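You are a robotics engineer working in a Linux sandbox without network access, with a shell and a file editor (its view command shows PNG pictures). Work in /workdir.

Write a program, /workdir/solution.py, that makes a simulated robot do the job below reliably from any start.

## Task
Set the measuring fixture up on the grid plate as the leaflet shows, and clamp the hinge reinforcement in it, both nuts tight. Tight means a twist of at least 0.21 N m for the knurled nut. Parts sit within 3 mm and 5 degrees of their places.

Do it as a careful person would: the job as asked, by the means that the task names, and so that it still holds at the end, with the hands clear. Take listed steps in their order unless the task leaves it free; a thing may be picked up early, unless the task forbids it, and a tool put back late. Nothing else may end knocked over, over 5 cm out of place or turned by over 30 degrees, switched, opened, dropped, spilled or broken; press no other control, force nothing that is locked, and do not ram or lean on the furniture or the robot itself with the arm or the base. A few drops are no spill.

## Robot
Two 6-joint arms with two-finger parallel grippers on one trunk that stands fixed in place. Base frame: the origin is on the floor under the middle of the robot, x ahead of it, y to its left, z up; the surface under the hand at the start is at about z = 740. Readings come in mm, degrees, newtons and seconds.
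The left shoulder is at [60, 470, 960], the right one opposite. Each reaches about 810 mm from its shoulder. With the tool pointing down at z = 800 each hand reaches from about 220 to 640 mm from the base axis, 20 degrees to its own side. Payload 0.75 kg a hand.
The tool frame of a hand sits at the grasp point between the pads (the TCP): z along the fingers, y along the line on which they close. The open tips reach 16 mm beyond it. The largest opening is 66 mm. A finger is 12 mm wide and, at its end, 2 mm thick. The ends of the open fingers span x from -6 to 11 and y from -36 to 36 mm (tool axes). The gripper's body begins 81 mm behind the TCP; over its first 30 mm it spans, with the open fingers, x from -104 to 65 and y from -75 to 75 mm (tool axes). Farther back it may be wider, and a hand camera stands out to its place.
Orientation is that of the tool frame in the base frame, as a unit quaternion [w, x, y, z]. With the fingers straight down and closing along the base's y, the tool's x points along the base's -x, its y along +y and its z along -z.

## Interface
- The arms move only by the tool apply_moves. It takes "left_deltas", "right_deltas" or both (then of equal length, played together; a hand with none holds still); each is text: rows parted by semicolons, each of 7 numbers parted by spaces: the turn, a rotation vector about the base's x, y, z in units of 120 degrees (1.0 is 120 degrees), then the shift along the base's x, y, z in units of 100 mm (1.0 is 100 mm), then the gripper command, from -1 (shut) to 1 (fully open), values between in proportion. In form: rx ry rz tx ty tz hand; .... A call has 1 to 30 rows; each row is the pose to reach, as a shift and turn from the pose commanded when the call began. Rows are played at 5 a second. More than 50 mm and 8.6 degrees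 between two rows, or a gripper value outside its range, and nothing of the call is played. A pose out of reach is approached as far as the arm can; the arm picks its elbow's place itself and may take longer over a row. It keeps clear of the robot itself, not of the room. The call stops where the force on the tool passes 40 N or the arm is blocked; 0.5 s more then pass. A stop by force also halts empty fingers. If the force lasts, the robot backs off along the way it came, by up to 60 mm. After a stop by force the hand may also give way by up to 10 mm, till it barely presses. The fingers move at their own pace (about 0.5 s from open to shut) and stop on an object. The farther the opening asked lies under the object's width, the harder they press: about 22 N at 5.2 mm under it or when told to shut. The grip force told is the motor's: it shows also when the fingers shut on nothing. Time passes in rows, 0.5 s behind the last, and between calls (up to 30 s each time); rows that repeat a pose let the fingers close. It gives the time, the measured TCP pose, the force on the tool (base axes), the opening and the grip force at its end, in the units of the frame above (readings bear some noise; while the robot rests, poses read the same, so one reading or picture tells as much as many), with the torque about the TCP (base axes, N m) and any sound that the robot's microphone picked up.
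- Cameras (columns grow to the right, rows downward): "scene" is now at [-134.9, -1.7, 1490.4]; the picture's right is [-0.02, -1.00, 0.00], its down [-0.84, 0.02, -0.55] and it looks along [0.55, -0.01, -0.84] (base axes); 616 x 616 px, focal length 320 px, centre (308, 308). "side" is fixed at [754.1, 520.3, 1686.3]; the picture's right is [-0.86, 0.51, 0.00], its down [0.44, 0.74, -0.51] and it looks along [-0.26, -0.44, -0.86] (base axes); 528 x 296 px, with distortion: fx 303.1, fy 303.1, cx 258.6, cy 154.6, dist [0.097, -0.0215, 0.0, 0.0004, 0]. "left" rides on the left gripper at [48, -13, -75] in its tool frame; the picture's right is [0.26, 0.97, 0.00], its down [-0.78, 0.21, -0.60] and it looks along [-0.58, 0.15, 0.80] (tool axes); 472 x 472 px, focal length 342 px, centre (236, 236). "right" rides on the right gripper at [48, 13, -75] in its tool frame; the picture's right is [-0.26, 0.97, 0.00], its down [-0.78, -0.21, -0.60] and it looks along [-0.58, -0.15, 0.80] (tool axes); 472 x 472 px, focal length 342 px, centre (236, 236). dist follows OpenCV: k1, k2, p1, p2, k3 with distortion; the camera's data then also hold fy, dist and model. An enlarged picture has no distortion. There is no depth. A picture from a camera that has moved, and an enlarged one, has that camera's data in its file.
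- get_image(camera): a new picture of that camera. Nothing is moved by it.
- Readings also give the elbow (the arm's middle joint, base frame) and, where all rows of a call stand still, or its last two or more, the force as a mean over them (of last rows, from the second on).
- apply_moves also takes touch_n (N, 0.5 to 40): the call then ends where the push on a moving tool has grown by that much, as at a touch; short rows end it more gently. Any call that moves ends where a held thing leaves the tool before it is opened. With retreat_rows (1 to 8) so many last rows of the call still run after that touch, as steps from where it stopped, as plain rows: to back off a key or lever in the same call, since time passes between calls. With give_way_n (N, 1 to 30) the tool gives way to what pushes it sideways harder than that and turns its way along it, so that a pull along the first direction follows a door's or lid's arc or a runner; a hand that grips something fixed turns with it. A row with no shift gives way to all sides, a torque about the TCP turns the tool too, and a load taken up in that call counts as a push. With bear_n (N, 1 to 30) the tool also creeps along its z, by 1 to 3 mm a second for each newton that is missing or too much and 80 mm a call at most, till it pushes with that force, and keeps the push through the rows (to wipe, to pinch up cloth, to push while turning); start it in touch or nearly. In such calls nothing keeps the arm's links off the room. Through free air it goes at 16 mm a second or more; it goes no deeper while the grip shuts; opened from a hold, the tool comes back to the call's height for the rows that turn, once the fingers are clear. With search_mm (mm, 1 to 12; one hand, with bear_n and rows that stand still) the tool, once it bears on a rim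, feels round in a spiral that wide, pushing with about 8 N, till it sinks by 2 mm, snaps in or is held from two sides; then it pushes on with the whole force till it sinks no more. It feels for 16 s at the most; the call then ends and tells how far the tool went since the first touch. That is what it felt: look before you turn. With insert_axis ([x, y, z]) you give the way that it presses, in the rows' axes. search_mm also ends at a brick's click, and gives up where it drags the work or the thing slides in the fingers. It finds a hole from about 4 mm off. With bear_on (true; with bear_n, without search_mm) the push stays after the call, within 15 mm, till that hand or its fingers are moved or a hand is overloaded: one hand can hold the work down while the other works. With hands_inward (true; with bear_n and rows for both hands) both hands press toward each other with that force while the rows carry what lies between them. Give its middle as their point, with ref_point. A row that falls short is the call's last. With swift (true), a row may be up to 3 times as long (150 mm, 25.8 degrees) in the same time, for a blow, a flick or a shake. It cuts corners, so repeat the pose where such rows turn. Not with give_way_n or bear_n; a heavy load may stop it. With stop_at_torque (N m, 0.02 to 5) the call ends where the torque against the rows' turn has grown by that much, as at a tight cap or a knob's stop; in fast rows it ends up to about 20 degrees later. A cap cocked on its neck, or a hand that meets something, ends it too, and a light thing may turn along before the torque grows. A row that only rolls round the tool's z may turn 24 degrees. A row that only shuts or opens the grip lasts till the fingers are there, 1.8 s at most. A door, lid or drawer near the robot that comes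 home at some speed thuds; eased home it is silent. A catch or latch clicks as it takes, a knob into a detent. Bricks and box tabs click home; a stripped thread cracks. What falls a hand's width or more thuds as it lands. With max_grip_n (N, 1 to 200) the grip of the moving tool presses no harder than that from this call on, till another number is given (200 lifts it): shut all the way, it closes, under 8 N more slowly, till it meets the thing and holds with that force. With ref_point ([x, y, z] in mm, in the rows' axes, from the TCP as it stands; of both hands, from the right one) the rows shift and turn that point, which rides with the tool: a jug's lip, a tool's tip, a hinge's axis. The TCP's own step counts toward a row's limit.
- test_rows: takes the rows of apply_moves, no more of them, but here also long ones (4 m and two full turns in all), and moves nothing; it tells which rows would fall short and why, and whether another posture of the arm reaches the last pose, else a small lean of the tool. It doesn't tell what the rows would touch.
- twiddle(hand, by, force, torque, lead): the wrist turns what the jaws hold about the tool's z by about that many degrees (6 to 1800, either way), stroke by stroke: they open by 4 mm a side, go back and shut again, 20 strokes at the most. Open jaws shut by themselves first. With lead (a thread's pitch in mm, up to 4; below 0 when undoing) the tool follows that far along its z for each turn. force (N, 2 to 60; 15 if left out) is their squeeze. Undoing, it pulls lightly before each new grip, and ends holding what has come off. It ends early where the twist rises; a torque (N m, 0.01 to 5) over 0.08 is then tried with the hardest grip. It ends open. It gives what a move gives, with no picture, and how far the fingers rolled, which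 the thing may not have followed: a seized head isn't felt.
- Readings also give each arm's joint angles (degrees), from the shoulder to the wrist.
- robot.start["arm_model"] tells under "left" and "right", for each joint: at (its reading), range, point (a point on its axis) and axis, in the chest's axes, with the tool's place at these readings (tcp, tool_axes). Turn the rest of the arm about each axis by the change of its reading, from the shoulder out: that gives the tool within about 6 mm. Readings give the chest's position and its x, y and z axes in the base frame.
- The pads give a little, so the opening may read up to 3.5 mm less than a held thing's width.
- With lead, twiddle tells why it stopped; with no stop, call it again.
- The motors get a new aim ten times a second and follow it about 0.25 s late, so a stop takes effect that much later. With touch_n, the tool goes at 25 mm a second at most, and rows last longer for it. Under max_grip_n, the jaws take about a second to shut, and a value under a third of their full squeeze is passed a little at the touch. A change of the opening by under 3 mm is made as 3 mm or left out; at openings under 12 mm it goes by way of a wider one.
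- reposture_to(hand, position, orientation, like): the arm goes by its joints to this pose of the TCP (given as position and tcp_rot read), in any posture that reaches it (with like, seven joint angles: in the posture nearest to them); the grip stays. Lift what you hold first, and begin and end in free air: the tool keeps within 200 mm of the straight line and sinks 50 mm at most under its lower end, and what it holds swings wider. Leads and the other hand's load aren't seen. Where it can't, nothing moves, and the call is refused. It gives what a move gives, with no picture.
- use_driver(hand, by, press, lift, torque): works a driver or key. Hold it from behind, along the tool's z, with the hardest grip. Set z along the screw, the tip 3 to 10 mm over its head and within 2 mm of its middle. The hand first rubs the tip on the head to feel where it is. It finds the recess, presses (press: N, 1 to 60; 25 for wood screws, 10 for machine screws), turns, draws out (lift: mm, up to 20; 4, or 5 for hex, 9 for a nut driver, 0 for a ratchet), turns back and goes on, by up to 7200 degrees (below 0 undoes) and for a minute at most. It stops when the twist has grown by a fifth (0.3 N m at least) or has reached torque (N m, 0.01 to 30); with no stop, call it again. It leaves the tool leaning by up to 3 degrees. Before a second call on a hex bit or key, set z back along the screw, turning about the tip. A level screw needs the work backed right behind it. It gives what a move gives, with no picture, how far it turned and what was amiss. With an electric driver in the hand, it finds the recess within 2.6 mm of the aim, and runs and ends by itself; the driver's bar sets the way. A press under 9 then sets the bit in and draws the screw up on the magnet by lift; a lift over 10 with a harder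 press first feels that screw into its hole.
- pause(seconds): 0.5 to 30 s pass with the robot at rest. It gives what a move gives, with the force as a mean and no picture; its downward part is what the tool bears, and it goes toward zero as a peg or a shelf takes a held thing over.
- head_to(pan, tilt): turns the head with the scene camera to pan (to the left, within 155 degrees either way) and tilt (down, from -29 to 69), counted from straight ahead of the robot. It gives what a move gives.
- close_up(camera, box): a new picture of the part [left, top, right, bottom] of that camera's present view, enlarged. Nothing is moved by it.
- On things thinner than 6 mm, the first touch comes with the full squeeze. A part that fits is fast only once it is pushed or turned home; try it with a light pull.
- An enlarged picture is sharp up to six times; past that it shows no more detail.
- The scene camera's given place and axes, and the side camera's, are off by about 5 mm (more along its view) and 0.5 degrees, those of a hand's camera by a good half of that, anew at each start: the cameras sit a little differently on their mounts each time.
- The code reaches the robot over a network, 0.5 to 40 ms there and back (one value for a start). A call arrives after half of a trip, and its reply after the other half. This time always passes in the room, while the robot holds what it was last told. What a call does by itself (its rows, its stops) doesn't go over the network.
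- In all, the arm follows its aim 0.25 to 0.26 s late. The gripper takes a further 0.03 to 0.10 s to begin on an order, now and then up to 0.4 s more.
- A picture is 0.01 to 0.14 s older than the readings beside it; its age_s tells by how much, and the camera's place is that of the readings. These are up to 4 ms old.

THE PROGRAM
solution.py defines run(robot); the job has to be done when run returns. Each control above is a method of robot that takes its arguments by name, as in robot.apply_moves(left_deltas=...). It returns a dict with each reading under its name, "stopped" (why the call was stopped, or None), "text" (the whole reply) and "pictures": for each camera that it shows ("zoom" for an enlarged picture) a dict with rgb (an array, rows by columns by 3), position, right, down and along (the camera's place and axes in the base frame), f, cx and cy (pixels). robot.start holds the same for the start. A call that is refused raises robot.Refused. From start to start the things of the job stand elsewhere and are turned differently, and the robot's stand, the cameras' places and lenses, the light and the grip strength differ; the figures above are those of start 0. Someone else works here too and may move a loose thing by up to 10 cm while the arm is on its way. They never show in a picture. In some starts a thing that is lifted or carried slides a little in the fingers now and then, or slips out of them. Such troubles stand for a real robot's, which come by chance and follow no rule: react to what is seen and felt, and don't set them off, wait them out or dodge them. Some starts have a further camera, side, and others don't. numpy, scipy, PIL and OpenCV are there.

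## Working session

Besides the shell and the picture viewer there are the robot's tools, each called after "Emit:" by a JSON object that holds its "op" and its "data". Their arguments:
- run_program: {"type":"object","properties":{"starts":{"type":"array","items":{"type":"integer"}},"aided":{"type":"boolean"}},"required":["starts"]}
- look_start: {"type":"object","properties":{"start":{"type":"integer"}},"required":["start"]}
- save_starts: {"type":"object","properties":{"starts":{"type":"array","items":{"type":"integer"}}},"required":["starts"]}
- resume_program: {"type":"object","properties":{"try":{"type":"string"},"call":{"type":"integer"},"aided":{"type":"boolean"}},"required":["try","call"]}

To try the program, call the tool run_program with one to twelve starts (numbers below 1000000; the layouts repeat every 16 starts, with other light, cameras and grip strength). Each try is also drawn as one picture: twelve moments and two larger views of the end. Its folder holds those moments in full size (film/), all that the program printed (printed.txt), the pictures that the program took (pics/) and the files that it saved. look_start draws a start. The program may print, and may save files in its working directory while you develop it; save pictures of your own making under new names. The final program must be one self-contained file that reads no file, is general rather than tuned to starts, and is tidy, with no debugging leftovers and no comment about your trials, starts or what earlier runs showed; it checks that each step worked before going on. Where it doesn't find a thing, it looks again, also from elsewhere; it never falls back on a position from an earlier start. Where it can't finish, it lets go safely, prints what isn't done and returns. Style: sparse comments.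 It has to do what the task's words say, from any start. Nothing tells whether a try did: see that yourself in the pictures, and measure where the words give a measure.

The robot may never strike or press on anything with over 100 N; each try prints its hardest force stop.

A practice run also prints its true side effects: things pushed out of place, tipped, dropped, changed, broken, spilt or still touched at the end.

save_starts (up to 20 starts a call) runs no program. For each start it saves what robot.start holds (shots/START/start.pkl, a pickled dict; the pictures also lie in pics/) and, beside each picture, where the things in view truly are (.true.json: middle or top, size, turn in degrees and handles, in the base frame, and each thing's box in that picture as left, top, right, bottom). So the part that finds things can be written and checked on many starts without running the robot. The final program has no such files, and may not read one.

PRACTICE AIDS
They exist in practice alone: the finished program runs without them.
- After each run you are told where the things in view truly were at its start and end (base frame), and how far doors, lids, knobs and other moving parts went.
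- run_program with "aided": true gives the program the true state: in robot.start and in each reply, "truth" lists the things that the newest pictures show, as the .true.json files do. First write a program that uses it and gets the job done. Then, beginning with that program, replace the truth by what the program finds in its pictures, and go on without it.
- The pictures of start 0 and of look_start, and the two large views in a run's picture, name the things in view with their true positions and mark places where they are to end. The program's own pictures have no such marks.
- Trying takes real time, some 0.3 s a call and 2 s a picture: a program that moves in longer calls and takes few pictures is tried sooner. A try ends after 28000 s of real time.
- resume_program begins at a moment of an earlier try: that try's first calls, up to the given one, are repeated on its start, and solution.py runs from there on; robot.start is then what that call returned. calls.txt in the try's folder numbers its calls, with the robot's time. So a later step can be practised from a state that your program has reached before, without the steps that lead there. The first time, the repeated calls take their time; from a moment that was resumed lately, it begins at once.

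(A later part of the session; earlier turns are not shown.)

Emit:
{"op": "run_program", "data": {"starts": [19,21,22,24,27,29]}}

```text
start 19: the program ran to its end; ended at 2325 s after 1430 calls; force stops 1, the hardest at 40 N; side effects: none; picture: runs/029_start19/film.png
truly, at the start (base frame, mm): short gold column middle [388.0, 56.0, 762.0], turned -31.0 degrees; locating pin middle [679.0, 129.0, 757.0], turned 66.0 degrees; short gold column middle [519.0, 376.0, 762.0], turned 169.0 degrees; rest pad middle [398.0, 344.0, 750.0], turned 173.0 degrees; tall blue column middle [409.0, 150.0, 772.0], turned -136.0 degrees; locating pin middle [697.0, 175.0, 757.0], turned -11.0 degrees; tall blue column middle [653.0, 367.0, 772.0], turned -6.0 degrees; rest pad middle [668.0, 283.0, 750.0], turned 98.0 degrees; reference sphere middle [677.0, -38.0, 776.0], turned 75.0 degrees; reference sphere middle [271.0, 12.0, 776.0], turned 103.0 degrees; hinge reinforcement middle [677.0, -470.0, 755.0], turned 89.0 degrees; short black spacer middle [430.0, -269.0, 761.0], turned 119.0 degrees; clamp finger middle [463.0, -472.0, 745.0], turned -101.0 degrees; long white spacer middle [322.0, -170.0, 771.0], turned 18.0 degrees; clamp finger middle [483.0, -333.0, 745.0], turned -131.0 degrees; knurled nut middle [321.0, -85.0, 748.0], turned 165.0 degrees
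truly, at the end (base frame, mm): short gold column middle [505.0, -5.0, 768.0], turned -41.0 degrees; locating pin middle [505.0, -154.0, 816.0], turned 57.0 degrees; short gold column middle [555.0, -5.0, 768.0], turned -121.0 degrees; tall blue column middle [555.0, -155.0, 778.0], turned 134.0 degrees; locating pin middle [505.0, -5.0, 796.0], turned 27.0 degrees; tall blue column middle [505.0, -155.0, 778.0], turned -56.0 degrees; rest pad middle [555.0, -155.0, 810.0], turned 39.0 degrees; reference sphere middle [455.0, -205.0, 782.0], turned 165.0 degrees; reference sphere middle [455.0, 45.0, 782.0], turned 173.0 degrees; hinge reinforcement middle [529.0, -80.0, 815.0], turned -90.0 degrees; short black spacer middle [605.0, -4.0, 781.0], turned 17.0 degrees; clamp finger middle [582.0, -156.0, 827.0], turned -89.0 degrees; long white spacer middle [605.0, -155.0, 791.0], turned 48.0 degrees; clamp finger middle [581.0, -5.0, 807.0], turned -91.0 degrees; knurled nut middle [605.0, -5.0, 820.0], turned 27.0 degrees; knurled nut middle [605.0, -155.0, 840.0], turned 36.0 degrees
The fixture is set up and the hinge reinforcement is clamped.

start 21: the program ran to its end; ended at 649 s after 471 calls; force stops 0; side effects: none; picture: runs/029_start21/film.png
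truly, at the start (base frame, mm): short gold column middle [418.0, 409.0, 762.0], turned 129.0 degrees; locating pin middle [503.0, 372.0, 757.0], turned -22.0 degrees; short gold column middle [523.0, 318.0, 762.0], turned -23.0 degrees; rest pad middle [504.0, 182.0, 750.0], turned -174.0 degrees; tall blue column middle [703.0, 171.0, 772.0], turned 22.0 degrees; locating pin middle [656.0, 122.0, 757.0], turned 26.0 degrees; tall blue column middle [400.0, 251.0, 772.0], turned -44.0 degrees; rest pad middle [719.0, 328.0, 750.0], turned 20.0 degrees; reference sphere middle [375.0, 82.0, 776.0], turned 55.0 degrees; reference sphere middle [632.0, 377.0, 776.0], turned -19.0 degrees; hinge reinforcement middle [630.0, -307.0, 755.0], turned -85.0 degrees; short black spacer middle [487.0, -381.0, 761.0], turned 51.0 degrees; clamp finger middle [287.0, -128.0, 745.0], turned 154.0 degrees; long white spacer middle [294.0, -313.0, 771.0], turned 116.0 degrees; clamp finger middle [502.0, -298.0, 745.0], turned 159.0 degrees; knurled nut middle [680.0, -501.0, 748.0], turned 52.0 degrees
truly, at the end (base frame, mm): short gold column middle [555.0, 45.0, 768.0], turned -104.0 degrees; short gold column middle [505.0, 45.0, 768.0], turned -34.0 degrees; rest pad middle [555.0, -106.0, 810.0], turned 157.0 degrees; tall blue column middle [555.0, -105.0, 778.0], turned -9.0 degrees; locating pin middle [674.0, -155.0, 749.0], turned 38.0 degrees; tall blue column middle [505.0, -105.0, 778.0], turned 168.0 degrees; reference sphere middle [375.0, 82.0, 776.0], turned 55.0 degrees; reference sphere middle [632.0, 377.0, 776.0], turned -19.0 degrees; hinge reinforcement middle [630.0, -307.0, 755.0], turned -85.0 degrees; short black spacer middle [487.0, -381.0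, 761.0], turned 51.0 degrees; clamp finger middle [287.0, -128.0, 745.0], turned 154.0 degrees; long white spacer middle [294.0, -313.0, 771.0], turned 116.0 degrees; clamp finger middle [502.0, -298.0, 745.0], turned 159.0 degrees; knurled nut middle [680.0, -501.0, 748.0], turned 52.0 degrees; knurled nut middle [434.0, -234.0, 748.0], turned 77.0 degrees; pin holder middle [460.0, 270.0, 751.0], turned -90.0 degrees
Not done: the right locating pin is not in its place.
Not done: the left black spacer is not in its place.
Not done: the right white spacer is not in its place.
Not done: the hinge reinforcement is not in its place.
Not done: the left clamp finger is not in its place.
Not done: the right clamp finger is not in its place.
Not done: the left knurled nut is not in its place.
Not done: the right knurled nut is not in its place.
Not done: the left reference sphere is not in its place.
Not done: the right reference sphere is not in its place.
The last trouble: no way was found to take the locating pin.

start 22: the program ran to its end; ended at 2050 s after 1228 calls; force stops 3, the hardest at 40 N; side effects: none; picture: runs/029_start22/film.png
truly, at the start (base frame, mm): short gold column middle [512.0, 262.0, 762.0], turned -139.0 degrees; locating pin middle [502.0, 426.0, 757.0], turned 91.0 degrees; short gold column middle [332.0, 437.0, 762.0], turned -156.0 degrees; rest pad middle [358.0, 352.0, 750.0], turned 117.0 degrees; tall blue column middle [393.0, 452.0, 772.0], turned 66.0 degrees; locating pin middle [372.0, 303.0, 757.0], turned 155.0 degrees; tall blue column middle [706.0, 260.0, 772.0], turned -133.0 degrees; rest pad middle [678.0, 211.0, 750.0], turned -112.0 degrees; reference sphere middle [454.0, 553.0,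 776.0], turned 34.0 degrees; reference sphere middle [463.0, 230.0, 776.0], turned -114.0 degrees; hinge reinforcement middle [660.0, -259.0, 755.0], turned 93.0 degrees; short black spacer middle [305.0, -225.0, 761.0], turned -102.0 degrees; clamp finger middle [524.0, -381.0, 745.0], turned 104.0 degrees; long white spacer middle [683.0, -108.0, 771.0], turned -105.0 degrees; clamp finger middle [337.0, -17.0, 745.0], turned 23.0 degrees; knurled nut middle [350.0, 85.0, 748.0], turned -45.0 degrees
truly, at the end (base frame, mm): short gold column middle [505.0, 145.0, 768.0], turned -170.0 degrees; locating pin middle [504.0, 146.0, 796.0], turned 147.0 degrees; short gold column middle [555.0, 145.0, 768.0], turned -103.0 degrees; rest pad middle [555.0, 145.0, 790.0], turned 52.0 degrees; tall blue column middle [505.0, -5.0, 778.0], turned -169.0 degrees; locating pin middle [505.0, -5.0, 816.0], turned -60.0 degrees; tall blue column middle [555.0, -5.0, 778.0], turned -146.0 degrees; rest pad middle [555.0, -5.0, 810.0], turned -106.0 degrees; reference sphere middle [455.0, 195.0, 782.0], turned -45.0 degrees; reference sphere middle [455.0, -55.0, 782.0], turned -63.0 degrees; hinge reinforcement middle [530.0, 71.0, 815.0], turned -89.0 degrees; short black spacer middle [604.0, 145.0, 781.0], turned -101.0 degrees; clamp finger middle [582.0, -3.0, 827.0], turned -92.0 degrees; long white spacer middle [604.0, -4.0, 791.0], turned -107.0 degrees; clamp finger middle [582.0, 147.0, 807.0], turned -93.0 degrees; knurled nut middle [605.0, 145.0, 820.0], turned 22.0 degrees
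The fixture is set up and the hinge reinforcement is clamped.

start 24: the program ran to its end; ended at 2022 s after 1158 calls; force stops 1, the hardest at 40 N; side effects: none; picture: runs/029_start24/film.png
truly, at the start (base frame, mm): short gold column middle [355.0, 161.0, 762.0], turned 157.0 degrees; locating pin middle [417.0, 187.0, 757.0], turned -32.0 degrees; short gold column middle [398.0, 275.0, 762.0], turned -169.0 degrees; rest pad middle [439.0, 231.0, 750.0], turned -128.0 degrees; tall blue column middle [434.0, 504.0, 772.0], turned -84.0 degrees; locating pin middle [369.0, 74.0, 757.0], turned 124.0 degrees; tall blue column middle [715.0, 310.0, 772.0], turned 103.0 degrees; rest pad middle [397.0, -16.0, 750.0], turned 93.0 degrees; reference sphere middle [720.0, 360.0, 776.0], turned 116.0 degrees; reference sphere middle [536.0, 439.0, 776.0], turned 98.0 degrees; hinge reinforcement middle [598.0, -294.0, 755.0], turned -72.0 degrees; short black spacer middle [552.0, -103.0, 761.0], turned 166.0 degrees; clamp finger middle [330.0, -25.0, 745.0], turned 121.0 degrees; long white spacer middle [231.0, -236.0, 771.0], turned 13.0 degrees; clamp finger middle [318.0, -137.0, 745.0], turned 173.0 degrees; knurled nut middle [401.0, -342.0, 748.0], turned -152.0 degrees
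truly, at the end (base frame, mm): short gold column middle [505.0, 145.0, 768.0], turned 169.0 degrees; locating pin middle [505.0, 145.0, 796.0], turned -62.0 degrees; short gold column middle [555.0, 145.0, 768.0], turned 151.0 degrees; rest pad middle [555.0, 145.0, 790.0], turned -96.0 degrees; tall blue column middle [505.0, -5.0, 778.0], turned 14.0 degrees; locating pin middle [505.0, -5.0, 816.0], turned 109.0 degrees; tall blue column middle [555.0, -5.0, 778.0], turned 72.0 degrees; rest pad middle [555.0, -6.0, 810.0], turned 13.0 degrees; reference sphere middle [455.0, -55.0, 782.0], turned 76.0 degrees; reference sphere middle [455.0, 195.0, 782.0], turned 68.0 degrees; hinge reinforcement middle [530.0, 70.0, 815.0], turned -90.0 degrees; short black spacer middle [605.0, 146.0, 781.0], turned 177.0 degrees; clamp finger middle [583.0, 145.0, 807.0], turned -91.0 degrees; long white spacer middle [604.0, -5.0, 791.0], turned -157.0 degrees; clamp finger middle [581.0, -4.0, 827.0], turned -90.0 degrees; knurled nut middle [605.0, -5.0, 840.0], turned -18.0 degrees
The fixture is set up and the hinge reinforcement is clamped.

start 27: the program ran to its end; ended at 2003 s after 1072 calls; force stops 6, the hardest at 40 N; side effects: none; picture: runs/029_start27/film.png
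truly, at the start (base frame, mm): short gold column middle [671.0, 314.0, 762.0], turned 149.0 degrees; locating pin middle [401.0, 75.0, 757.0], turned 137.0 degrees; short gold column middle [514.0, 274.0, 762.0], turned -118.0 degrees; rest pad middle [499.0, 134.0, 750.0], turned 118.0 degrees; tall blue column middle [346.0, 61.0, 772.0], turned -130.0 degrees; locating pin middle [414.0, 189.0, 757.0], turned -2.0 degrees; tall blue column middle [667.0, -153.0, 751.0], turned 102.0 degrees; rest pad middle [364.0, 194.0, 750.0], turned -167.0 degrees; reference sphere middle [683.0, 76.0, 776.0], turned -142.0 degrees; reference sphere middle [394.0, -44.0, 776.0], turned 68.0 degrees; hinge reinforcement middle [735.0, -505.0, 755.0], turned 72.0 degrees; short black spacer middle [495.0, -603.0, 761.0], turned 13.0 degrees; clamp finger middle [466.0, -498.0, 745.0], turned -128.0 degrees; long white spacer middle [541.0, -394.0, 771.0], turned 62.0 degrees; clamp finger middle [633.0, -439.0, 745.0], turned 2.0 degrees; knurled nut middle [591.0, -355.0, 748.0], turned -104.0 degrees
truly, at the end (base frame, mm): short gold column middle [555.0, -55.0, 768.0], turned 72.0 degrees; locating pin middle [505.0, -205.0, 816.0], turned 108.0 degrees; short gold column middle [505.0, -55.0, 768.0], turned -50.0 degrees; rest pad middle [555.0, -205.0, 810.0], turned 28.0 degrees; tall blue column middle [555.0, -205.0, 778.0], turned -160.0 degrees; locating pin middle [505.0, -55.0, 796.0], turned -105.0 degrees; tall blue column middle [505.0, -205.0, 778.0], turned -114.0 degrees; rest pad middle [555.0, -56.0, 790.0], turned 71.0 degrees; reference sphere middle [455.0, -5.0, 782.0], turned 158.0 degrees; reference sphere middle [455.0, -255.0, 782.0],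 turned 48.0 degrees; hinge reinforcement middle [530.0, -130.0, 815.0], turned -90.0 degrees; short black spacer middle [605.0, -55.0, 781.0], turned -29.0 degrees; clamp finger middle [581.0, -205.0, 827.0], turned -90.0 degrees; long white spacer middle [605.0, -205.0, 791.0], turned 81.0 degrees; clamp finger middle [582.0, -56.0, 807.0], turned -90.0 degrees; knurled nut middle [605.0, -205.0, 840.0], turned -59.0 degrees
The fixture is set up and the hinge reinforcement is clamped.

start 29: the program ran to its end; ended at 1481 s after 839 calls; force stops 0; side effects: none; picture: runs/029_start29/film.png
truly, at the start (base frame, mm): short gold column middle [520.0, 416.0, 762.0], turned 35.0 degrees; locating pin middle [358.0, 202.0, 749.0], turned 89.0 degrees; short gold column middle [330.0, 342.0, 762.0], turned 61.0 degrees; rest pad middle [449.0, 243.0, 750.0], turned -47.0 degrees; tall blue column middle [499.0, 252.0, 751.0], turned -4.0 degrees; locating pin middle [701.0, 401.0, 757.0], turned 115.0 degrees; tall blue column middle [471.0, 512.0, 772.0], turned -33.0 degrees; reference sphere middle [565.0, 497.0, 776.0], turned 30.0 degrees; reference sphere middle [516.0, 508.0, 776.0], turned 103.0 degrees; hinge reinforcement middle [634.0, -326.0, 755.0], turned 172.0 degrees; short black spacer middle [418.0, -138.0, 761.0], turned 98.0 degrees; clamp finger middle [533.0, -189.0, 745.0], turned 38.0 degrees; long white spacer middle [353.0, 30.0, 771.0], turned -59.0 degrees; clamp finger middle [284.0, -81.0, 745.0], turned 122.0 degrees; knurled nut middle [509.0, -434.0, 748.0], turned 0.0 degrees; knurled nut middle [656.0, -171.0, 748.0], turned 170.0 degrees
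truly, at the end (base frame, mm): short gold column middle [555.0, 145.0, 768.0], turned 11.0 degrees; locating pin middle [16.0, 164.0, 55.0], turned 74.0 degrees; short gold column middle [505.0, 145.0, 768.0], turned 56.0 degrees; rest pad middle [554.0, 145.0, 790.0], turned -90.0 degrees; tall blue column middle [555.0, -5.0, 778.0], turned 169.0 degrees; locating pin middle [505.0, 145.0, 796.0], turned 75.0 degrees; tall blue column middle [505.0, -5.0, 778.0], turned -25.0 degrees; rest pad middle [555.0, -5.0, 810.0], turned -166.0 degrees; reference sphere middle [565.0, 497.0, 776.0], turned 30.0 degrees; reference sphere middle [516.0, 508.0, 776.0], turned 103.0 degrees; hinge reinforcement middle [634.0, -326.0, 755.0], turned 172.0 degrees; short black spacer middle [418.0, -138.0, 761.0], turned 98.0 degrees; clamp finger middle [533.0, -189.0, 745.0], turned 38.0 degrees; long white spacer middle [353.0, 30.0, 771.0], turned -59.0 degrees; clamp finger middle [284.0, -81.0, 745.0], turned 122.0 degrees; knurled nut middle [509.0, -434.0, 748.0], turned 0.0 degrees
Not done: the right locating pin is not in its place.
Not done: the left black spacer is not in its place.
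Not done: the right white spacer is not in its place.
Not done: the hinge reinforcement is not in its place.
Not done: the left clamp finger is not in its place.
Not done: the right clamp finger is not in its place.
Not done: the left knurled nut is not in its place.
Not done: the right knurled nut is not in its place.
Not done: the left reference sphere is not in its place.
Not done: the right reference sphere is not in its place.
The last trouble: the locating pin is not where it was.
```

```bash
cd /workdir; cat dev/tr.sh; for k in 19 21 22 24 27 29; do echo "== $k"; dev/tr.sh 029_start$k 0 9999 "TROUBLE|STOP|gone|searched|shove" | cut -c1-170 | head -24; done
```

```text
#!/bin/bash
# tr.sh run from to [grep]
grep -v ' ck ' /workdir/runs/$1/trace.txt | awk -v a=${2:-0} -v b=${3:-99999} '$1>=a && $1<=b' | grep -E "${4:-.}" | sed 's/ [0-9]*s / /; s/; the commanded.*//; s/stopped in row//; s/-\?0\.0[0-9]/0/g; s/\(\.[0-9]\)[0-9]\([] ]\|$\)/\1\2/g' | cut -c1-140
== 19
366 STOP  4 (left hand): the held thing left the tool
366 TROUBLE the left hand was stopped
833 TROUBLE the right hand cannot reach
923 STOP  9 (right hand): the force on the tool passed its limit at 40 N (the readings are from after the stop)
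1160 STOP  7 (right hand): the torque grew by the amount asked
1165 STOP  3 (right hand): the torque grew by the amount asked
1305 STOP  11 (right hand): the torque grew by the amount asked
1314 STOP  4 (right hand): the torque grew by the amount asked
1319 STOP  4 (right hand): the torque grew by the amount asked
1324 STOP  4 (right hand): the torque grew by the amount asked
1341 STOP  3 (right hand): the torque grew by the amount asked
1346 STOP  3 (right hand): the torque grew by the amount asked
== 21
409 TROUBLE the locating pin is not where it was
436 TROUBLE the locating pin was missed
444 TROUBLE the locating pin lies otherwise than thought
446 TROUBLE no way was found to take the locating pin
452 TROUBLE no way was found to take the locating pin
458 TROUBLE no way was found to take the locating pin
464 TROUBLE no way was found to take the locating pin
470 TROUBLE no way was found to take the locating pin
== 22
788 STOP  8 (left hand): the torque grew by the amount asked
793 STOP  9 (left hand): the torque grew by the amount asked
798 STOP  10 (left hand): the torque grew by the amount asked
815 STOP  3 (left hand): the torque grew by the amount asked
820 STOP  3 (left hand): the torque grew by the amount asked
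977 STOP  5 (left hand): the force on the tool passed its limit at 40 N (the readings are from after the stop)
994 STOP  3 (left hand): the force on the tool passed its limit at 40 N (the readings are from after the stop)
1096 STOP  6 (left hand): the force on the tool passed its limit at 40 N (the readings are from after the stop)
1118 STOP  6 (left hand): the torque grew by the amount asked
1123 STOP  6 (left hand): the torque grew by the amount asked
1128 STOP  6 (left hand): the torque grew by the amount asked
1145 STOP  7 (left hand): the torque grew by the amount asked
1150 STOP  6 (left hand): the torque grew by the amount asked
== 24
76 searched False locating pin [444 187 769] 0.3 0.1
77 searched True locating pin [452 -63.9 770] 0.4 0.2
81 searched False locating pin [416 188 757] 0.6 0.7
780 STOP  4 (left hand): the torque grew by the amount asked
785 STOP  4 (left hand): the torque grew by the amount asked
790 STOP  4 (left hand): the torque grew by the amount asked
807 STOP  4 (left hand): the torque grew by the amount asked
812 STOP  4 (left hand): the torque grew by the amount asked
909 STOP  5 (right hand): the force on the tool passed its limit at 40 N (the readings are from after the stop)
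1049 STOP  4 (right hand): the torque grew by the amount asked
1054 STOP  4 (right hand): the torque grew by the amount asked
1059 STOP  4 (right hand): the torque grew by the amount asked
1076 STOP  4 (right hand): the torque grew by the amount asked
1081 STOP  4 (right hand): the torque grew by the amount asked
== 27
463 STOP  4 (right hand): the force on the tool passed its limit at 40 N (the readings are from after the stop)
463 TROUBLE the right hand was stopped
465 STOP  4 (right hand): the force on the tool passed its limit at 40 N (the readings are from after the stop)
469 STOP  4 (right hand): the force on the tool passed its limit at 40 N (the readings are from after the stop)
469 TROUBLE again the right arm was stopped on its way
472 STOP  3 (right hand): the force on the tool passed its limit at 40 N (the readings are from after the stop)
472 TROUBLE again the right arm was stopped on its way
475 STOP  5 (right hand): the force on the tool passed its limit at 40 N (the readings are from after the stop)
475 TROUBLE again the right arm was stopped on its way
478 STOP  4 (right hand): the force on the tool passed its limit at 40 N (the readings are from after the stop)
478 TROUBLE again the right arm was stopped on its way
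800 STOP  4 (right hand): the torque grew by the amount asked
805 STOP  4 (right hand): the torque grew by the amount asked
810 STOP  4 (right hand): the torque grew by the amount asked
827 STOP  3 (right hand): the torque grew by the amount asked
832 STOP  3 (right hand): the torque grew by the amount asked
959 STOP  9 (right hand): the torque grew by the amount asked
964 STOP  11 (right hand): the torque grew by the amount asked
981 STOP  3 (right hand): the torque grew by the amount asked
986 STOP  3 (right hand): the torque grew by the amount asked
== 29
334 TROUBLE the locating pin is not where it was
358 TROUBLE the locating pin was missed
372 gone locating pin [360 201 749]
372 gone locating pin [346 219 749]
385 TROUBLE the locating pin was missed
393 TROUBLE the locating pin is not where it was
411 searched False locating pin [448 205 769] 0.3 0.1
412 searched True locating pin [444 200 770] 0.5 0.2
415 searched False locating pin [445 194 777] 0.3 0.1
416 searched True locating pin [437 160 770] 0.2 0.1
420 searched False locating pin [444 187 769] 0.3 0.2
421 searched True locating pin [446 178 769] 0.3 0.1
425 searched False locating pin [449 -53.7 769] 0.3 0.1
426 searched True locating pin [448 -45.3 770] 0.5 0.3
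436 searched True locating pin [576 -29.5 771] 0.6 0.5
469 TROUBLE the locating pin is not where it was
487 searched False locating pin [449 -50.4 769] 0.3 0.1
488 searched True locating pin [448 -45.5 770] 0.5 0.3
492 searched True locating pin [575 -21.3 772] 0.6 0.6
492 ===== shove locating pin 6.3 locating pin [-69.5 -18.6 0]
494 TROUBLE the locating pin is not where it was
512 searched False locating pin [564 129 769] 0.3 0
513 searched True locating pin [447 202 771] 0.4 0.2
517 searched False locating pin [603 -6.1 769] 0.2 0.4
```

```bash
cd /workdir; dev/tr.sh 029_start21 380 450 | head -50; echo; dev/tr.sh 029_start29 305 400 | head -60
```

```text
380 look [0.7 0.5 0.9] -0.7 0.7
383 look [0 -0.2 0.7] -0.3 0.7
385 settle [0.6 0.3 0.5]
387 grasp [0.5 0.8 12.0] 16.5 32.6
390 in hand 0.7 [-0.2 0 -1.4] [-0.1 0 0.1]
390 span (10)
392 in hand 0.7 [0 0 0] [-0.2 0.3 0.2]
394 settle [1.0 0.3 0]
396 settle [-0.2 -0.7 0]
398 enter [0 0 0] [0 0.9 -5.7] 0 1.1
399 in hand 0.7 [0.2 0 -0.3] [0 -0.4 0]
406 home [3.0 -0.3 1.4] 1.4 8.2 [-5.6 6.8 7.2]
409 look [-1.9 1.2 0.1] -0.3 0.1
409 TROUBLE the locating pin is not where it was
413 inspect locating pin [-3.7 -2.3 0] 0.1 0.1
425 found 1 0 ((locating pin [662 -165 749] 90))
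427 inspect locating pin [-0.7 0 0.8] 179.1 0.7
427 ===== locating pin 12.0 ((right 55)) -12
429 look [-0.6 -0.2 0.1] 177.8 0.7
432 look [0.4 0.2 0] -173.5 0.7
434 settle [-0.1 0 0]
436 grasp [4.0 -0.5 18.7] 0 24.9
436 TROUBLE the locating pin was missed
442 ===== locating pin 12.6 ((right 60)) -12
444 look [3.0 11.9 0] -150.7 0.3
444 TROUBLE the locating pin lies otherwise than thought
446 inspect locating pin [2.7 2.6 0.9] -1.6 0.7
446 TROUBLE no way was found to take the locating pin

308 ===== locating pin 1.9 ((left 30)) 0
310 look [0 0.6 0.6] 0.1 0.6
313 look [0 0.3 0.8] 0.3 0.5
315 settle [-0.9 0.6 -0.6]
317 settle [-0.3 -1.0 0]
319 grasp [1.6 -0.8 11.4] 16.7 23.8
322 in hand 0.6 [1.2 0 -0.1] [0.2 0.7 -0.1]
322 span (8.02)
324 in hand 0.6 [0 0 0] [0.1 0.3 0]
326 settle [0.1 -0.1 0]
328 enter [0 0 0] [-0.4 -0.4 -4.6] 0.1 0.2
329 in hand 0.8 [0.2 0 -0.4] [-0.1 -0.3 0]
331 home [-1.3 -0.9 -0.6] 0.2 0 [-0.7 0.8 5.7]
334 look [-6.9 7.7 0] 0.1 0.1
334 TROUBLE the locating pin is not where it was
337 inspect locating pin [-3.6 2.7 0] -0.4 0.1
349 found 1 0 ((locating pin [346 219 749] 90))
349 ===== locating pin 10.4 ((left 55)) 0
351 look [0 0.3 0.2] 179.9 0.6
354 look [-0.3 0.1 0] -178.2 0.6
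356 settle [0.2 -0.7 -0.4]
358 grasp [5.0 0.7 19.0] 0 18.4
358 TROUBLE the locating pin was missed
372 gone locating pin [360 201 749]
372 gone locating pin [346 219 749]
372 found 2 0 ((locating pin [346 225 749] 90) (locating pin [344 198 749] 90))
374 inspect locating pin [-0.6 0.4 0] 178.2 0.6
374 ===== locating pin 10.4 ((left 50)) 0
376 look [-0.7 0.7 0.4] 1.9 0.7
379 look [0.2 0 0] 1.1 0.7
381 settle [0.6 -0.6 -0.5]
383 settle [0.1 -0.8 0]
385 grasp [4.6 0 20.1] 0 18.2
385 TROUBLE the locating pin was missed
386 SOUND heard: thud
391 ===== locating pin 12.3 ((left 60)) 0
393 look [5.6 22.4 0] 0.6 0.1
393 TROUBLE the locating pin is not where it was
396 inspect locating pin [-3.2 3.5 5.0] -0.1 0.1
```

```bash
cd /workdir; cat dev/views.py; S=380 C=4 python3 dev/views.py 029_start21:392,399,409,413 029_start29:324,329,334,337
```

```text
"""views.py run:n,n,... ... : traced views with overlays -> tmp/a.png"""
from lib import *
ims=[]; size=int(os.environ.get('S',300))
for a in sys.argv[1:]:
    run,ns=a.split(':'); V=[l for l in load(run) if l[0]=='view']
    for n in ns.split(','):
        for l in V:
            if l[1].split()[0]==n:
                d=dict(l[2]); d['rgb']=cv2.imdecode(d.pop('jpg'),1); v=mkview(d)
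                ims.append(label(overlay(v,[Thing(SH[s],p) for s,p in l[3]],size,flip=v.pose.R[2,1]>0),run[:3]+'_'+run[9:]+' '+' '.join(l[1].split()[::2][:2])))
save('a.png',grid(ims,min(len(ims),int(os.environ.get('C',4)))))
```

View /workdir/tmp/a.png

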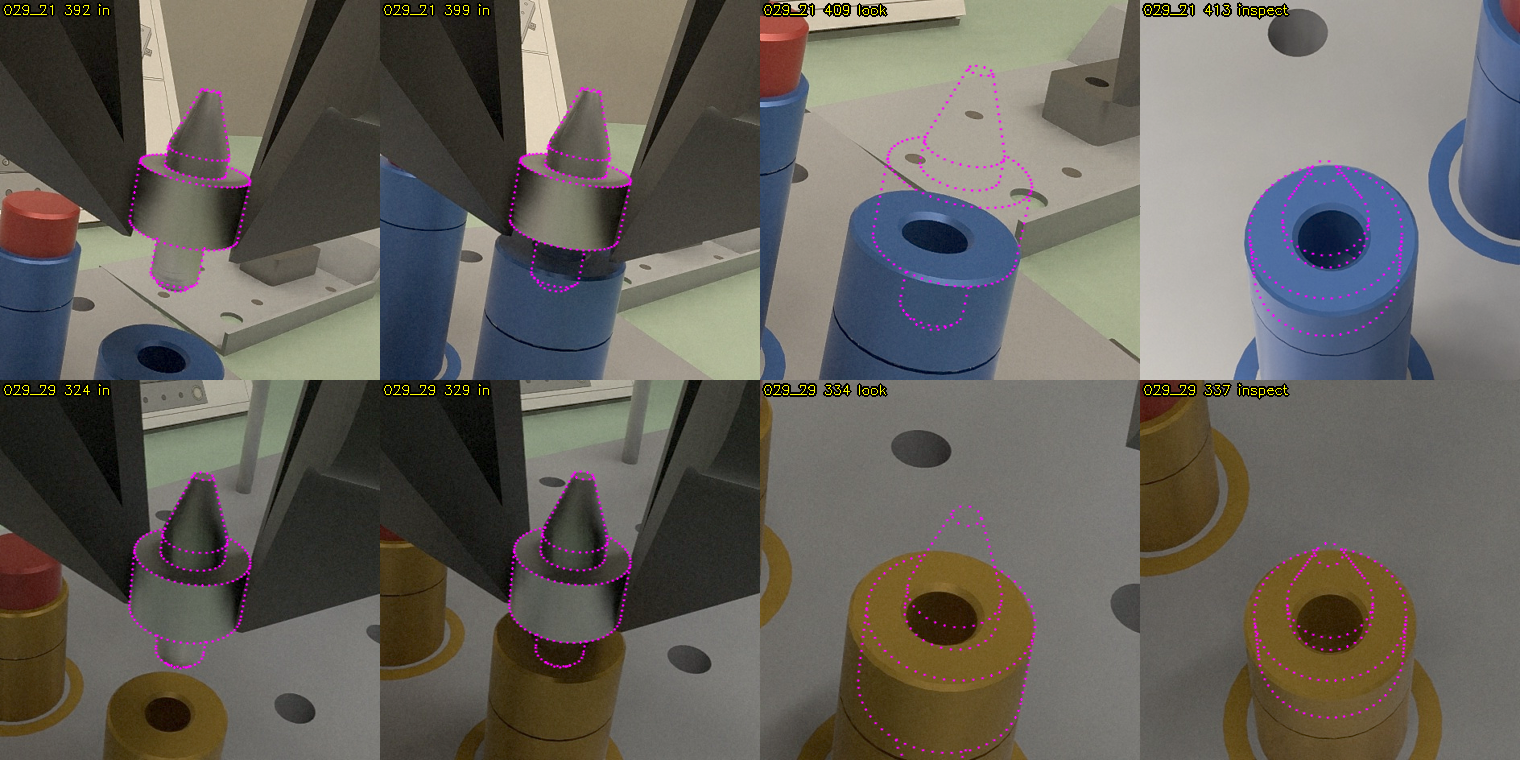

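```bash
cd /workdir; cat src/c_arm.py; cat dev/q1.py; cd dev; python3 q1.py 029_start29 325 334 left; python3 q1.py 029_start21 396 409 right
```

```text
# ---------------------------------------------------------------- moving the soft arms

LIMITS = np.array([[-170, 170], [-100, 69.7], [34, 172], [-170, 170], [6, 123], [-172, 172]])
SPARE = np.array([3, 0.8, 4, 5, 3, 4])
PLAY = np.array([0.12, 0.54, 0.38, 0.08, 0.17, 0.1])
SAG = np.array([0, -0.198, -0.1, -1, -0.5, 0])
YIELD = np.array([0, -0.39, 0, -1, -1.9, 0])
OPEN = 66.0


class Trouble(Exception):
    """A step did not go as planned."""


class Surprise(Trouble):
    """A closer look calls for a new plan."""


class Absent(Trouble):
    """A part is not seen in its place."""


class Stuck(Trouble):
    """No way to go on is seen."""


def within_limits(q, spare=0):
    return ((q >= LIMITS[:, 0] + spare) & (q <= LIMITS[:, 1] - spare)).all(-1)


def strain(q):
    """How awkward a posture is; endless beyond the limits."""
    shoulder, elbow, roll, pitch, spin = np.moveaxis(q[..., 1:], -1, 0)
    cost = ((np.maximum(shoulder - 64, 0) / 4) ** 2 + (np.maximum(68 - elbow, 0) / 14) ** 2 + (roll / 90) ** 2
            + (np.maximum(30 - pitch, 0) / 16) ** 2 + (np.maximum(pitch - 95, 0) / 25) ** 2 + (spin / 140) ** 2)
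    return np.where(within_limits(q), cost, np.inf)


def joint_line(hand, start, goal, step=40.0):
    """Joint angles after start up to the goal, eased in and out, about step mm a row at most."""
    probe = [fk(hand, start + (goal - start) * t) for t in np.linspace(0, 1, 7)]
    length = max(max(norm(b.p - a.p), 5.4 * norm(turn_of(b.R @ a.R.T))) for a, b in zip(probe, probe[1:]))
    count = int(np.ceil(max(6 * length, 4 * abs(goal - start).max(), 1) / step))
    paces = np.r_[0.5, np.ones(count - 1), 0.5] if count > 1 else np.ones(1)
    return [start + (goal - start) * t for t in np.cumsum(paces) / paces.sum()]


class Arm:
    """One arm. Its commands lead the wanted joint angles by the joints' friction and sag."""

    def __init__(self, rig, hand):
        self.rig, self.hand = rig, hand
        self.opening, self.burden, self.setbacks = OPEN, 0.0, []
        self.read(rig.robot.start)
        self.aim, self.adrift = fk(hand, self.q), True

    def read(self, reply):
        self.q = read_joints(reply, self.hand)
        self.gap = float(reply[self.hand + "_finger_gap"])
        self.squeeze = float(reply[self.hand + "_grasp_force"])
        self.force, self.moment = (np.array(reply[self.hand + name]) for name in ("_wrist_force", "_moment"))

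    @property
    def tool(self):
        return self.rig.calibration.tool(self.hand, self.q)

    def joints(self, pose, spare=0):
        q = self.rig.calibration.joints(self.hand, pose)
        return q if within_limits(q, spare) else None

    def misgivings(self, p, R):
        """A cost for tool poses like those at which something went wrong."""
        return sum(2.5 * (norm(p - pose.p) < 50) * np.exp(((R * pose.R).sum((-1, -2)) - 3) / 0.1) for pose in self.setbacks)

    def lead(self, q, way):
        torques, burden = gravity_torques(self.hand, q), -0.00981 * self.burden * np.degrees(jacobian(self.hand, q)[2])
        return q + SAG * torques + YIELD * burden + way * (PLAY + [0, 0.088 * torques[1], 0, 0, 0, 0])

    def drags(self, start, goal):
        """Whether the stretched arm draws back, in which its friction reads almost as a collision."""
        return goal[1] < start[1] and start[2] < min(goal[2], 50 + 70 * self.burden)

    def by_turns(self, start, goal):
        """Joint angles at which to stop on the way, so that the shoulder lifts before the elbow bends."""
        if not self.drags(start, goal):
            return []
        share = min(1, (51 + 70 * self.burden - start[2]) / (goal[2] - start[2]))
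        bent = start + share * (goal - start)
        lifted = bent + [0, -0.6, start[2] - bent[2] - 0.4, 0, 0, 0]
        lifted[4] += bent[2] - start[2]
        return [np.clip(lifted, *LIMITS.T), bent]

    def anchor(self, q=None):
        """Goes by the joints to q, which also makes the commanded pose known again."""
        q = self.lead(self.q if q is None else q, 0)
        self.aim, self.adrift = fk(self.hand, q), False
        x, y, z, w = Rotation.from_matrix(self.aim.R).as_quat()
        self.rig.call("reposture_to", hand=self.hand, position=self.aim.p.tolist(),
                      orientation=[float(w), float(x), float(y), float(z)], like=np.insert(q, 2, 0).tolist())

    def send(self, poses, openings=None, **options):
        """Plays commanded poses as rows; returns why the robot stopped, or None."""
        rows = list(zip(poses, openings or [self.opening] * len(poses)))
        for batch in (rows[k:k + 30] for k in range(0, len(rows), 30)):
            text = "; ".join(" ".join(f"{v:.6f}" for v in (*turn_of(pose.R @ self.aim.R.T) / 120,
                                                           *(pose.p - self.aim.p) / 100, 2 * opening / OPEN - 1))
                             for pose, opening in batch)
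            reply = self.rig.call("apply_moves", **{self.hand + "_deltas": text}, **options)
            self.aim = batch[-1][0]
            if reply["stopped"] or "out of reach" in reply["text"]:
                self.adrift = True
                trace("STOP out of reach", self.q) if not reply["stopped"] else None  # dev
                return reply["stopped"] or "out of reach"
        return None

    def follow(self, path, **options):
        """Goes through these joint angles; returns why the robot stopped, or None."""
        if self.adrift:
            self.anchor()
        poses, at, way = [self.aim], self.q, np.zeros(6)
        for q in path:
            moving = abs(q - at) > 0.03
            way, at = np.where(moving, np.sign(q - at), way), np.where(moving, q, at)
            last, pose = poses[-1], fk(self.hand, self.lead(q, way))
            spin = turn_of(pose.R @ last.R.T)
            count = max(1, int(np.ceil(max(norm(pose.p - last.p) / 49, norm(spin) / 8.4))))
            poses += [Pose(last.p + (pose.p - last.p) * t, turn(spin * t) @ last.R) for t in np.arange(1, count + 1) / count]
        return self.send(poses[1:], **options)

    def through(self, poses):
        path = [self.joints(pose) for pose in poses]
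        if any(q is None for q in path):
            raise Trouble("the %s hand cannot reach" % self.hand)
        return path

    def line(self, goal, step=12.0):
        """Joint angles along the straight way of the tool to the goal."""
        start = self.tool
        spin = turn_of(goal.R @ start.R.T)
        count = int(np.ceil(max(norm(goal.p - start.p), 4 * norm(spin), 0.1) / step))
        return self.through(Pose(start.p + (goal.p - start.p) * t, turn(spin * t) @ start.R)
                            for t in np.arange(1, count + 1) / count)

    def glide(self, goal, step=12.0):
        for pace in (step, 2.0, 1.0):
            start, path = self.q, self.line(goal, pace)
            if not self.follow(path):
                return
            if not self.drags(start, path[-1]):
                break
        raise Trouble("the %s hand was stopped" % self.hand)

    def hoist(self, height):
        """Raises the tool; a stretched arm lets it drift outward, with the elbow still."""
        goal = self.tool.raised(height)
        q, out = self.joints(goal), unit((goal.p - SHOULDER[self.hand]) * [1, 1, 0])
        if q is not None and self.drags(self.q, q):
            rate = np.linalg.solve(jacobian(self.hand, q), np.r_[out, 0, 0, 0])[2]
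            goal = goal.shifted(out * np.clip((self.q[2] - 0.3 - q[2]) / rate, 0, 0.35 * height))
        self.glide(goal, 6)

    def shift(self, by, step=4.0):
        """Moves the command without a turn, which the arm follows most truly; returns why it stopped, or None."""
        count = max(1, int(np.ceil(norm(by) / step)))
        return self.send([self.aim.shifted(by * t) for t in np.arange(1, count + 1) / count])

    def settle(self, goal, point, way, within=0.7):
        """Comes to the goal along a way, and anew until a point of the tool lies true across that way."""
        bias = np.zeros(3)
        for attempt in range(6):
            for back in (9, 14, 19, 24):
                self.glide(goal.shifted(bias - back * way), 8)
                if (goal(point) - self.tool(point)) @ way > 4:
                    break
            self.glide(goal.shifted(bias), 3)
            miss = across(goal(point) - self.tool(point), way)
            trace("settle", miss)  # dev
            if norm(miss) < within + 0.12 * attempt:
                break
            bias += 0.6 * miss

    def advance(self, point, goal, way, press=3.0):
        """Takes a point of the tool along a way as far as the goal, unless the command runs press mm ahead.

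        Returns the way left and that lead."""
        lead = 0.0
        for _ in range(12):
            ahead = (goal - self.tool(point)) @ way
            if ahead < 0.6 or lead > press:
                break
            step = np.clip(ahead, 1.1, 4.5)
            stopped = self.shift(step * way, 2.3)
            lead = press + 1 if stopped else max(0.0, lead + step - ahead + (goal - self.tool(point)) @ way)
        return (goal - self.tool(point)) @ way, lead

    def grip(self, *openings):
        """Takes the jaws through these openings."""
        openings = [min(opening, OPEN) for opening in openings + openings[-1:]]
        self.opening = openings[-1]
        self.send([self.aim] * len(openings), openings)


class Rig:
    """The robot with its two arms and its cameras."""

    def __init__(self, robot):
        self.robot = robot
        self.calibration = Calibration(Pose())
        self.arms = {hand: Arm(self, hand) for hand in SIDE}
        self.lenses = {name: View(picture) for name, picture in robot.start["pictures"].items()}

    def call(self, name, **arguments):
        try:
            reply = getattr(self.robot, name)(**arguments)
        except self.robot.Refused as refusal:
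            raise Trouble("the robot refused: %s" % refusal) from refusal
        if "left_position" in reply:
            for arm in self.arms.values():
                arm.read(reply)
        return reply

    def camera(self, name):
        if name in SIDE:
            return self.arms[name].tool * self.calibration.mount(name)
        return self.lenses[name].pose

    def picture(self, name):
        view = View(self.call("get_image", camera=name)["pictures"][name])
        if name in SIDE:
            view.pose = self.camera(name)
        return view

    def close_up(self, name, points, margin=10.0, most=6.0):
        """An enlarged picture of what lies within margin mm of the points."""
        lens, pose = self.lenses[name], self.camera(name)
        points = np.reshape(points, (-1, 3))
        uv = lens.project(points, pose)
        extra = margin * lens.f / max(pose.local(points)[:, 2].min(), 30)
        side = lens.size.min()
        half = np.clip(np.ptp(uv, axis=0).max() / 2 + extra, side / most / 2, side / 2)
        if half > 0.45 * side and name in SIDE:
            return self.picture(name)
        middle = np.clip((uv.min(0) + uv.max(0)) / 2 + 0.5, half, lens.size - half)
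        reply = self.call("close_up", camera=name, box=np.r_[middle - half, middle + half].tolist())
        view = View(reply["pictures"]["zoom"])
        view.pose = pose
        return view
"""q1.py run from to hand: calls with joints and force"""
from lib import *
run,a,b,hand=sys.argv[1],int(sys.argv[2]),int(sys.argv[3]),sys.argv[4]
cal=ck(run).cell.rig.calibration
for l in load(run):
    if l[0] in('apply_moves','reposture_to') and a<=l[3]<=b:
        q=read_joints(l[2],hand); rows=l[1].get(hand+'_deltas','').split(';'); last=np.array(rows[-1].split(),float) if rows[0] else np.zeros(7)
        print(l[3],len(rows),'cmd',np.round(last[3:6]*100,1),'q',np.round(q,1),'p',np.round(cal.tool(hand,q).p,1),'F',np.round(l[2][hand+'_wrist_force']),'STOP' if l[2]['stopped'] else '')
325 1 cmd [-0.1 -0.1 -4. ] q [ 31.8  33.7  92.3  27.2  30.3 -50.7] p [504.5 146.6 829.3] F [ 3. -1.  6.] 
326 3 cmd [-0.1 -0.1 -9. ] q [ 31.8  34.8  92.5  28.2  29.2 -51.7] p [505.1 146.6 820.2] F [ 2. -0.  6.] 
327 2 cmd [ 0.   0.  -4.5] q [ 31.8  35.2  92.7  28.7  28.6 -52.3] p [504.5 146.7 816. ] F [ 2. -0.  6.] 
328 2 cmd [ 0.   0.  -2.9] q [ 31.8  35.6  92.7  29.1  28.2 -52.7] p [504.6 146.6 813.1] F [2. 0. 6.] 
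330 1 cmd [0. 0. 0.] q [ 31.8  35.6  92.8  29.1  28.2 -52.7] p [504.4 146.7 812.4] F [1. 0. 6.] 
331 1 cmd [ 0.  0. -2.] q [ 31.8  35.9  92.8  29.3  28.1 -53. ] p [503.8 146.7 809.9] F [-1.  1.  6.] 
332 7 cmd [0. 0. 0.] q [ 31.8  35.9  92.8  29.3  28.1 -52.8] p [503.9 146.7 809.8] F [ 4. -2.  1.] 
333 6 cmd [-13.1  27.8  69.4] q [ 30.   26.1  99.   27.3  31.7 -51.9] p [488.4 173.  860.5] F [13. -9. -7.] 
396 1 cmd [0. 0. 0.] q [-14.8 -31.2 126.6   0.1  84.5   0.5] p [ 243.2 -515.8 1020.5] F [ 2. -0. -1.] 
397 1 cmd [0. 0. 0.] q [-14.8 -31.2 126.6   0.1  84.5   0.5] p [ 243.2 -515.8 1020.6] F [ 1.  0. -0.] 
398 1 cmd [0. 0. 0.] q [-14.8 -31.2 126.6   0.1  84.5   0.5] p [ 243.2 -515.8 1020.6] F [ 3. -1.  0.] 
400 1 cmd [0. 0. 0.] q [-14.8 -31.2 126.6   0.1  84.5   0.5] p [ 243.1 -515.8 1020.6] F [ 1. -2. -0.] 
401 1 cmd [0. 0. 0.] q [-14.8 -31.2 126.6   0.1  84.5   0.5] p [ 243.1 -515.8 1020.6] F [ 3. -0. -1.] 
402 1 cmd [0. 0. 0.] q [-14.8 -31.2 126.6   0.1  84.5   0.5] p [ 243.1 -515.8 1020.6] F [ 2. -1. -0.] 
403 1 cmd [0. 0. 0.] q [-14.8 -31.2 126.6   0.1  84.5   0.5] p [ 243.1 -515.8 1020.6] F [ 2. -1.  0.] 
404 1 cmd [0. 0. 0.] q [-14.8 -31.2 126.6   0.1  84.5   0.5] p [ 243.1 -515.8 1020.6] F [ 2. -0. -0.] 
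405 1 cmd [0. 0. 0.] q [-14.8 -31.2 126.6   0.1  84.5   0.5] p [ 243.1 -515.8 1020.6] F [ 3. -1.  0.] 
406 1 cmd [0. 0. 0.] q [-14.8 -31.2 126.6   0.1  84.5   0.5] p [ 243.1 -515.8 1020.6] F [1. 0. 0.] 
407 1 cmd [0. 0. 0.] q [-14.8 -31.2 126.6   0.1  84.5   0.5] p [ 243.1 -515.8 1020.6] F [ 1. -0.  1.] 
408 1 cmd [0. 0. 0.] q [-14.8 -31.2 126.6   0.1  84.5   0.5] p [ 243.  -515.8 1020.7] F [2. 0. 0.] 
```

```bash
cd /workdir/dev; python3 q1.py 029_start21 396 409 left; cd ..; grep -E "^ *(33[0-4])[ :.]" runs/029_start29/calls.txt | cut -c1-400; for r in runs/02[5-9]_*; do [ -f $r/trace.txt ] && grep -E " home " -A1 $r/trace.txt | grep -v "^--" | paste - - | sed "s#^#${r:5} #" ; done | awk '{print}' | sed 's/ [0-9]*s / /g' > tmp/homes.txt; wc -l tmp/homes.txt; head -3 tmp/homes.txt; awk '$NF<0.35' tmp/homes.txt | cut -c1-200
```

```text
396 4 cmd [ -1.5   2.3 -43. ] q [53.3 57.9 49.7 -4.4 24.7  4.3] p [493.5 -95.8 836.4] F [-16.  24.   3.] 
397 2 cmd [ 0.   0.  -4.5] q [53.3 58.1 49.6 -4.5 24.4  4.4] p [493.9 -96.2 834.8] F [-8. 11.  4.] 
398 2 cmd [ 0.   0.  -4.5] q [53.3 58.7 49.6 -4.5 24.   4.5] p [493.8 -95.9 828.6] F [-12.  17.   5.] 
400 1 cmd [0. 0. 0.] q [53.3 58.8 49.6 -4.3 23.7  4.4] p [493.8 -96.8 828.8] F [-1.  1.  4.] 
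401 1 cmd [ 0.   0.  -1.7] q [53.3 58.8 49.6 -4.3 23.7  4.4] p [493.8 -96.7 828.4] F [-14.  17.   5.] 
402 1 cmd [ 0.   0.  -1.3] q [53.3 58.8 49.6 -4.3 23.6  4.4] p [494.  -96.9 828.4] F [-13.  16.   4.] 
403 1 cmd [ 0.   0.  -1.3] q [53.3 58.9 49.5 -4.3 23.5  4.4] p [494.2 -97.1 828.4] F [-16.  21.   5.] 
404 1 cmd [ 0.   0.  -1.3] q [53.2 59.  49.5 -4.3 23.1  4.3] p [494.9 -97.6 828.6] F [-10.  11.   6.] 
405 1 cmd [ 0.   0.  -1.5] q [53.2 59.  49.4 -4.3 23.   4.3] p [495.3 -98.  828.6] F [-11.  14.   7.] 
406 1 cmd [ 0.   0.  -1.5] q [53.2 59.1 49.4 -4.3 22.8  4.3] p [495.4 -98.4 828.4] F [-6.  7.  7.] 
407 7 cmd [0. 0. 0.] q [53.2 59.7 49.4 -4.1 22.8  4.1] p [495. -97. 821.] F [-14.  20.   3.] 
408 7 cmd [-28.8  30.5  67.4] q [53.5 45.6 68.5 -6.1 17.5  6.5] p [467.5 -64.8 865.1] F [ 16. -21.  -5.] 
330 437.9 s apply_moves
331 438.6 s apply_moves
332 441.7 s apply_moves
333 443.5 s apply_moves
334 443.5 s close_up
253 tmp/homes.txt
027_start16 82 home [-0.5 -0.2 0.3] 0.21 0.00 [-0.7 2.9 5.7]	85 look [0.2 -0.3 -0.07] 0.57 0.89
027_start16 110 home [0.5 -0.01 0.2] 0.10 0.00 [-9.4 6.6 6.3]	113 look [0.3 0.1 -0.3] -0.21 0.87
027_start16 147 home [-0.3 0.3 0.3] 0.23 1.22 [3.4 -3.9 4.4]	150 look [0.3 -0.07 -0.3] 0.27 0.88
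027_start16 446 home [-0.1 0.5 0.2] 0.98 0.25 [4.1 2.1 1.0]	449 look [-0.6 0.09 -0.2] 0.08 0.00
027_start30 808 home [-0.1 -0.6 0.1] 0.95 0.13 [0.6 0.1 1.0]	811 look [-0.05 -0.8 -0.3] 0.02 0.01
028_start20 1415 home [2.9 -0.2 0.1] 0.47 0.10 [-21.6 14.9 7.0]	1418 look [-1.6 -3.7 0.05] 0.12 0.28
028_start20 1509 home [-0.8 -0.5 -4.2] 0.50 0.00 [-2.8 2.9 5.1]	1512 look [3.1 -0.5 -0.00] -0.10 0.05
028_start26 302 home [1.3 0.01 -0.1] 0.16 0.00 [-9.0 9.6 4.5]	305 look [-9.8 7.6 0.08] -0.47 0.23
029_start21 406 home [3.0 -0.3 1.4] 1.49 8.28 [-5.6 6.8 7.2]	409 look [-1.9 1.2 0.1] -0.37 0.14
029_start29 331 home [-1.3 -0.9 -0.6] 0.27 0.00 [-0.7 0.8 5.7]	334 look [-6.9 7.7 0.03] 0.14 0.16
```

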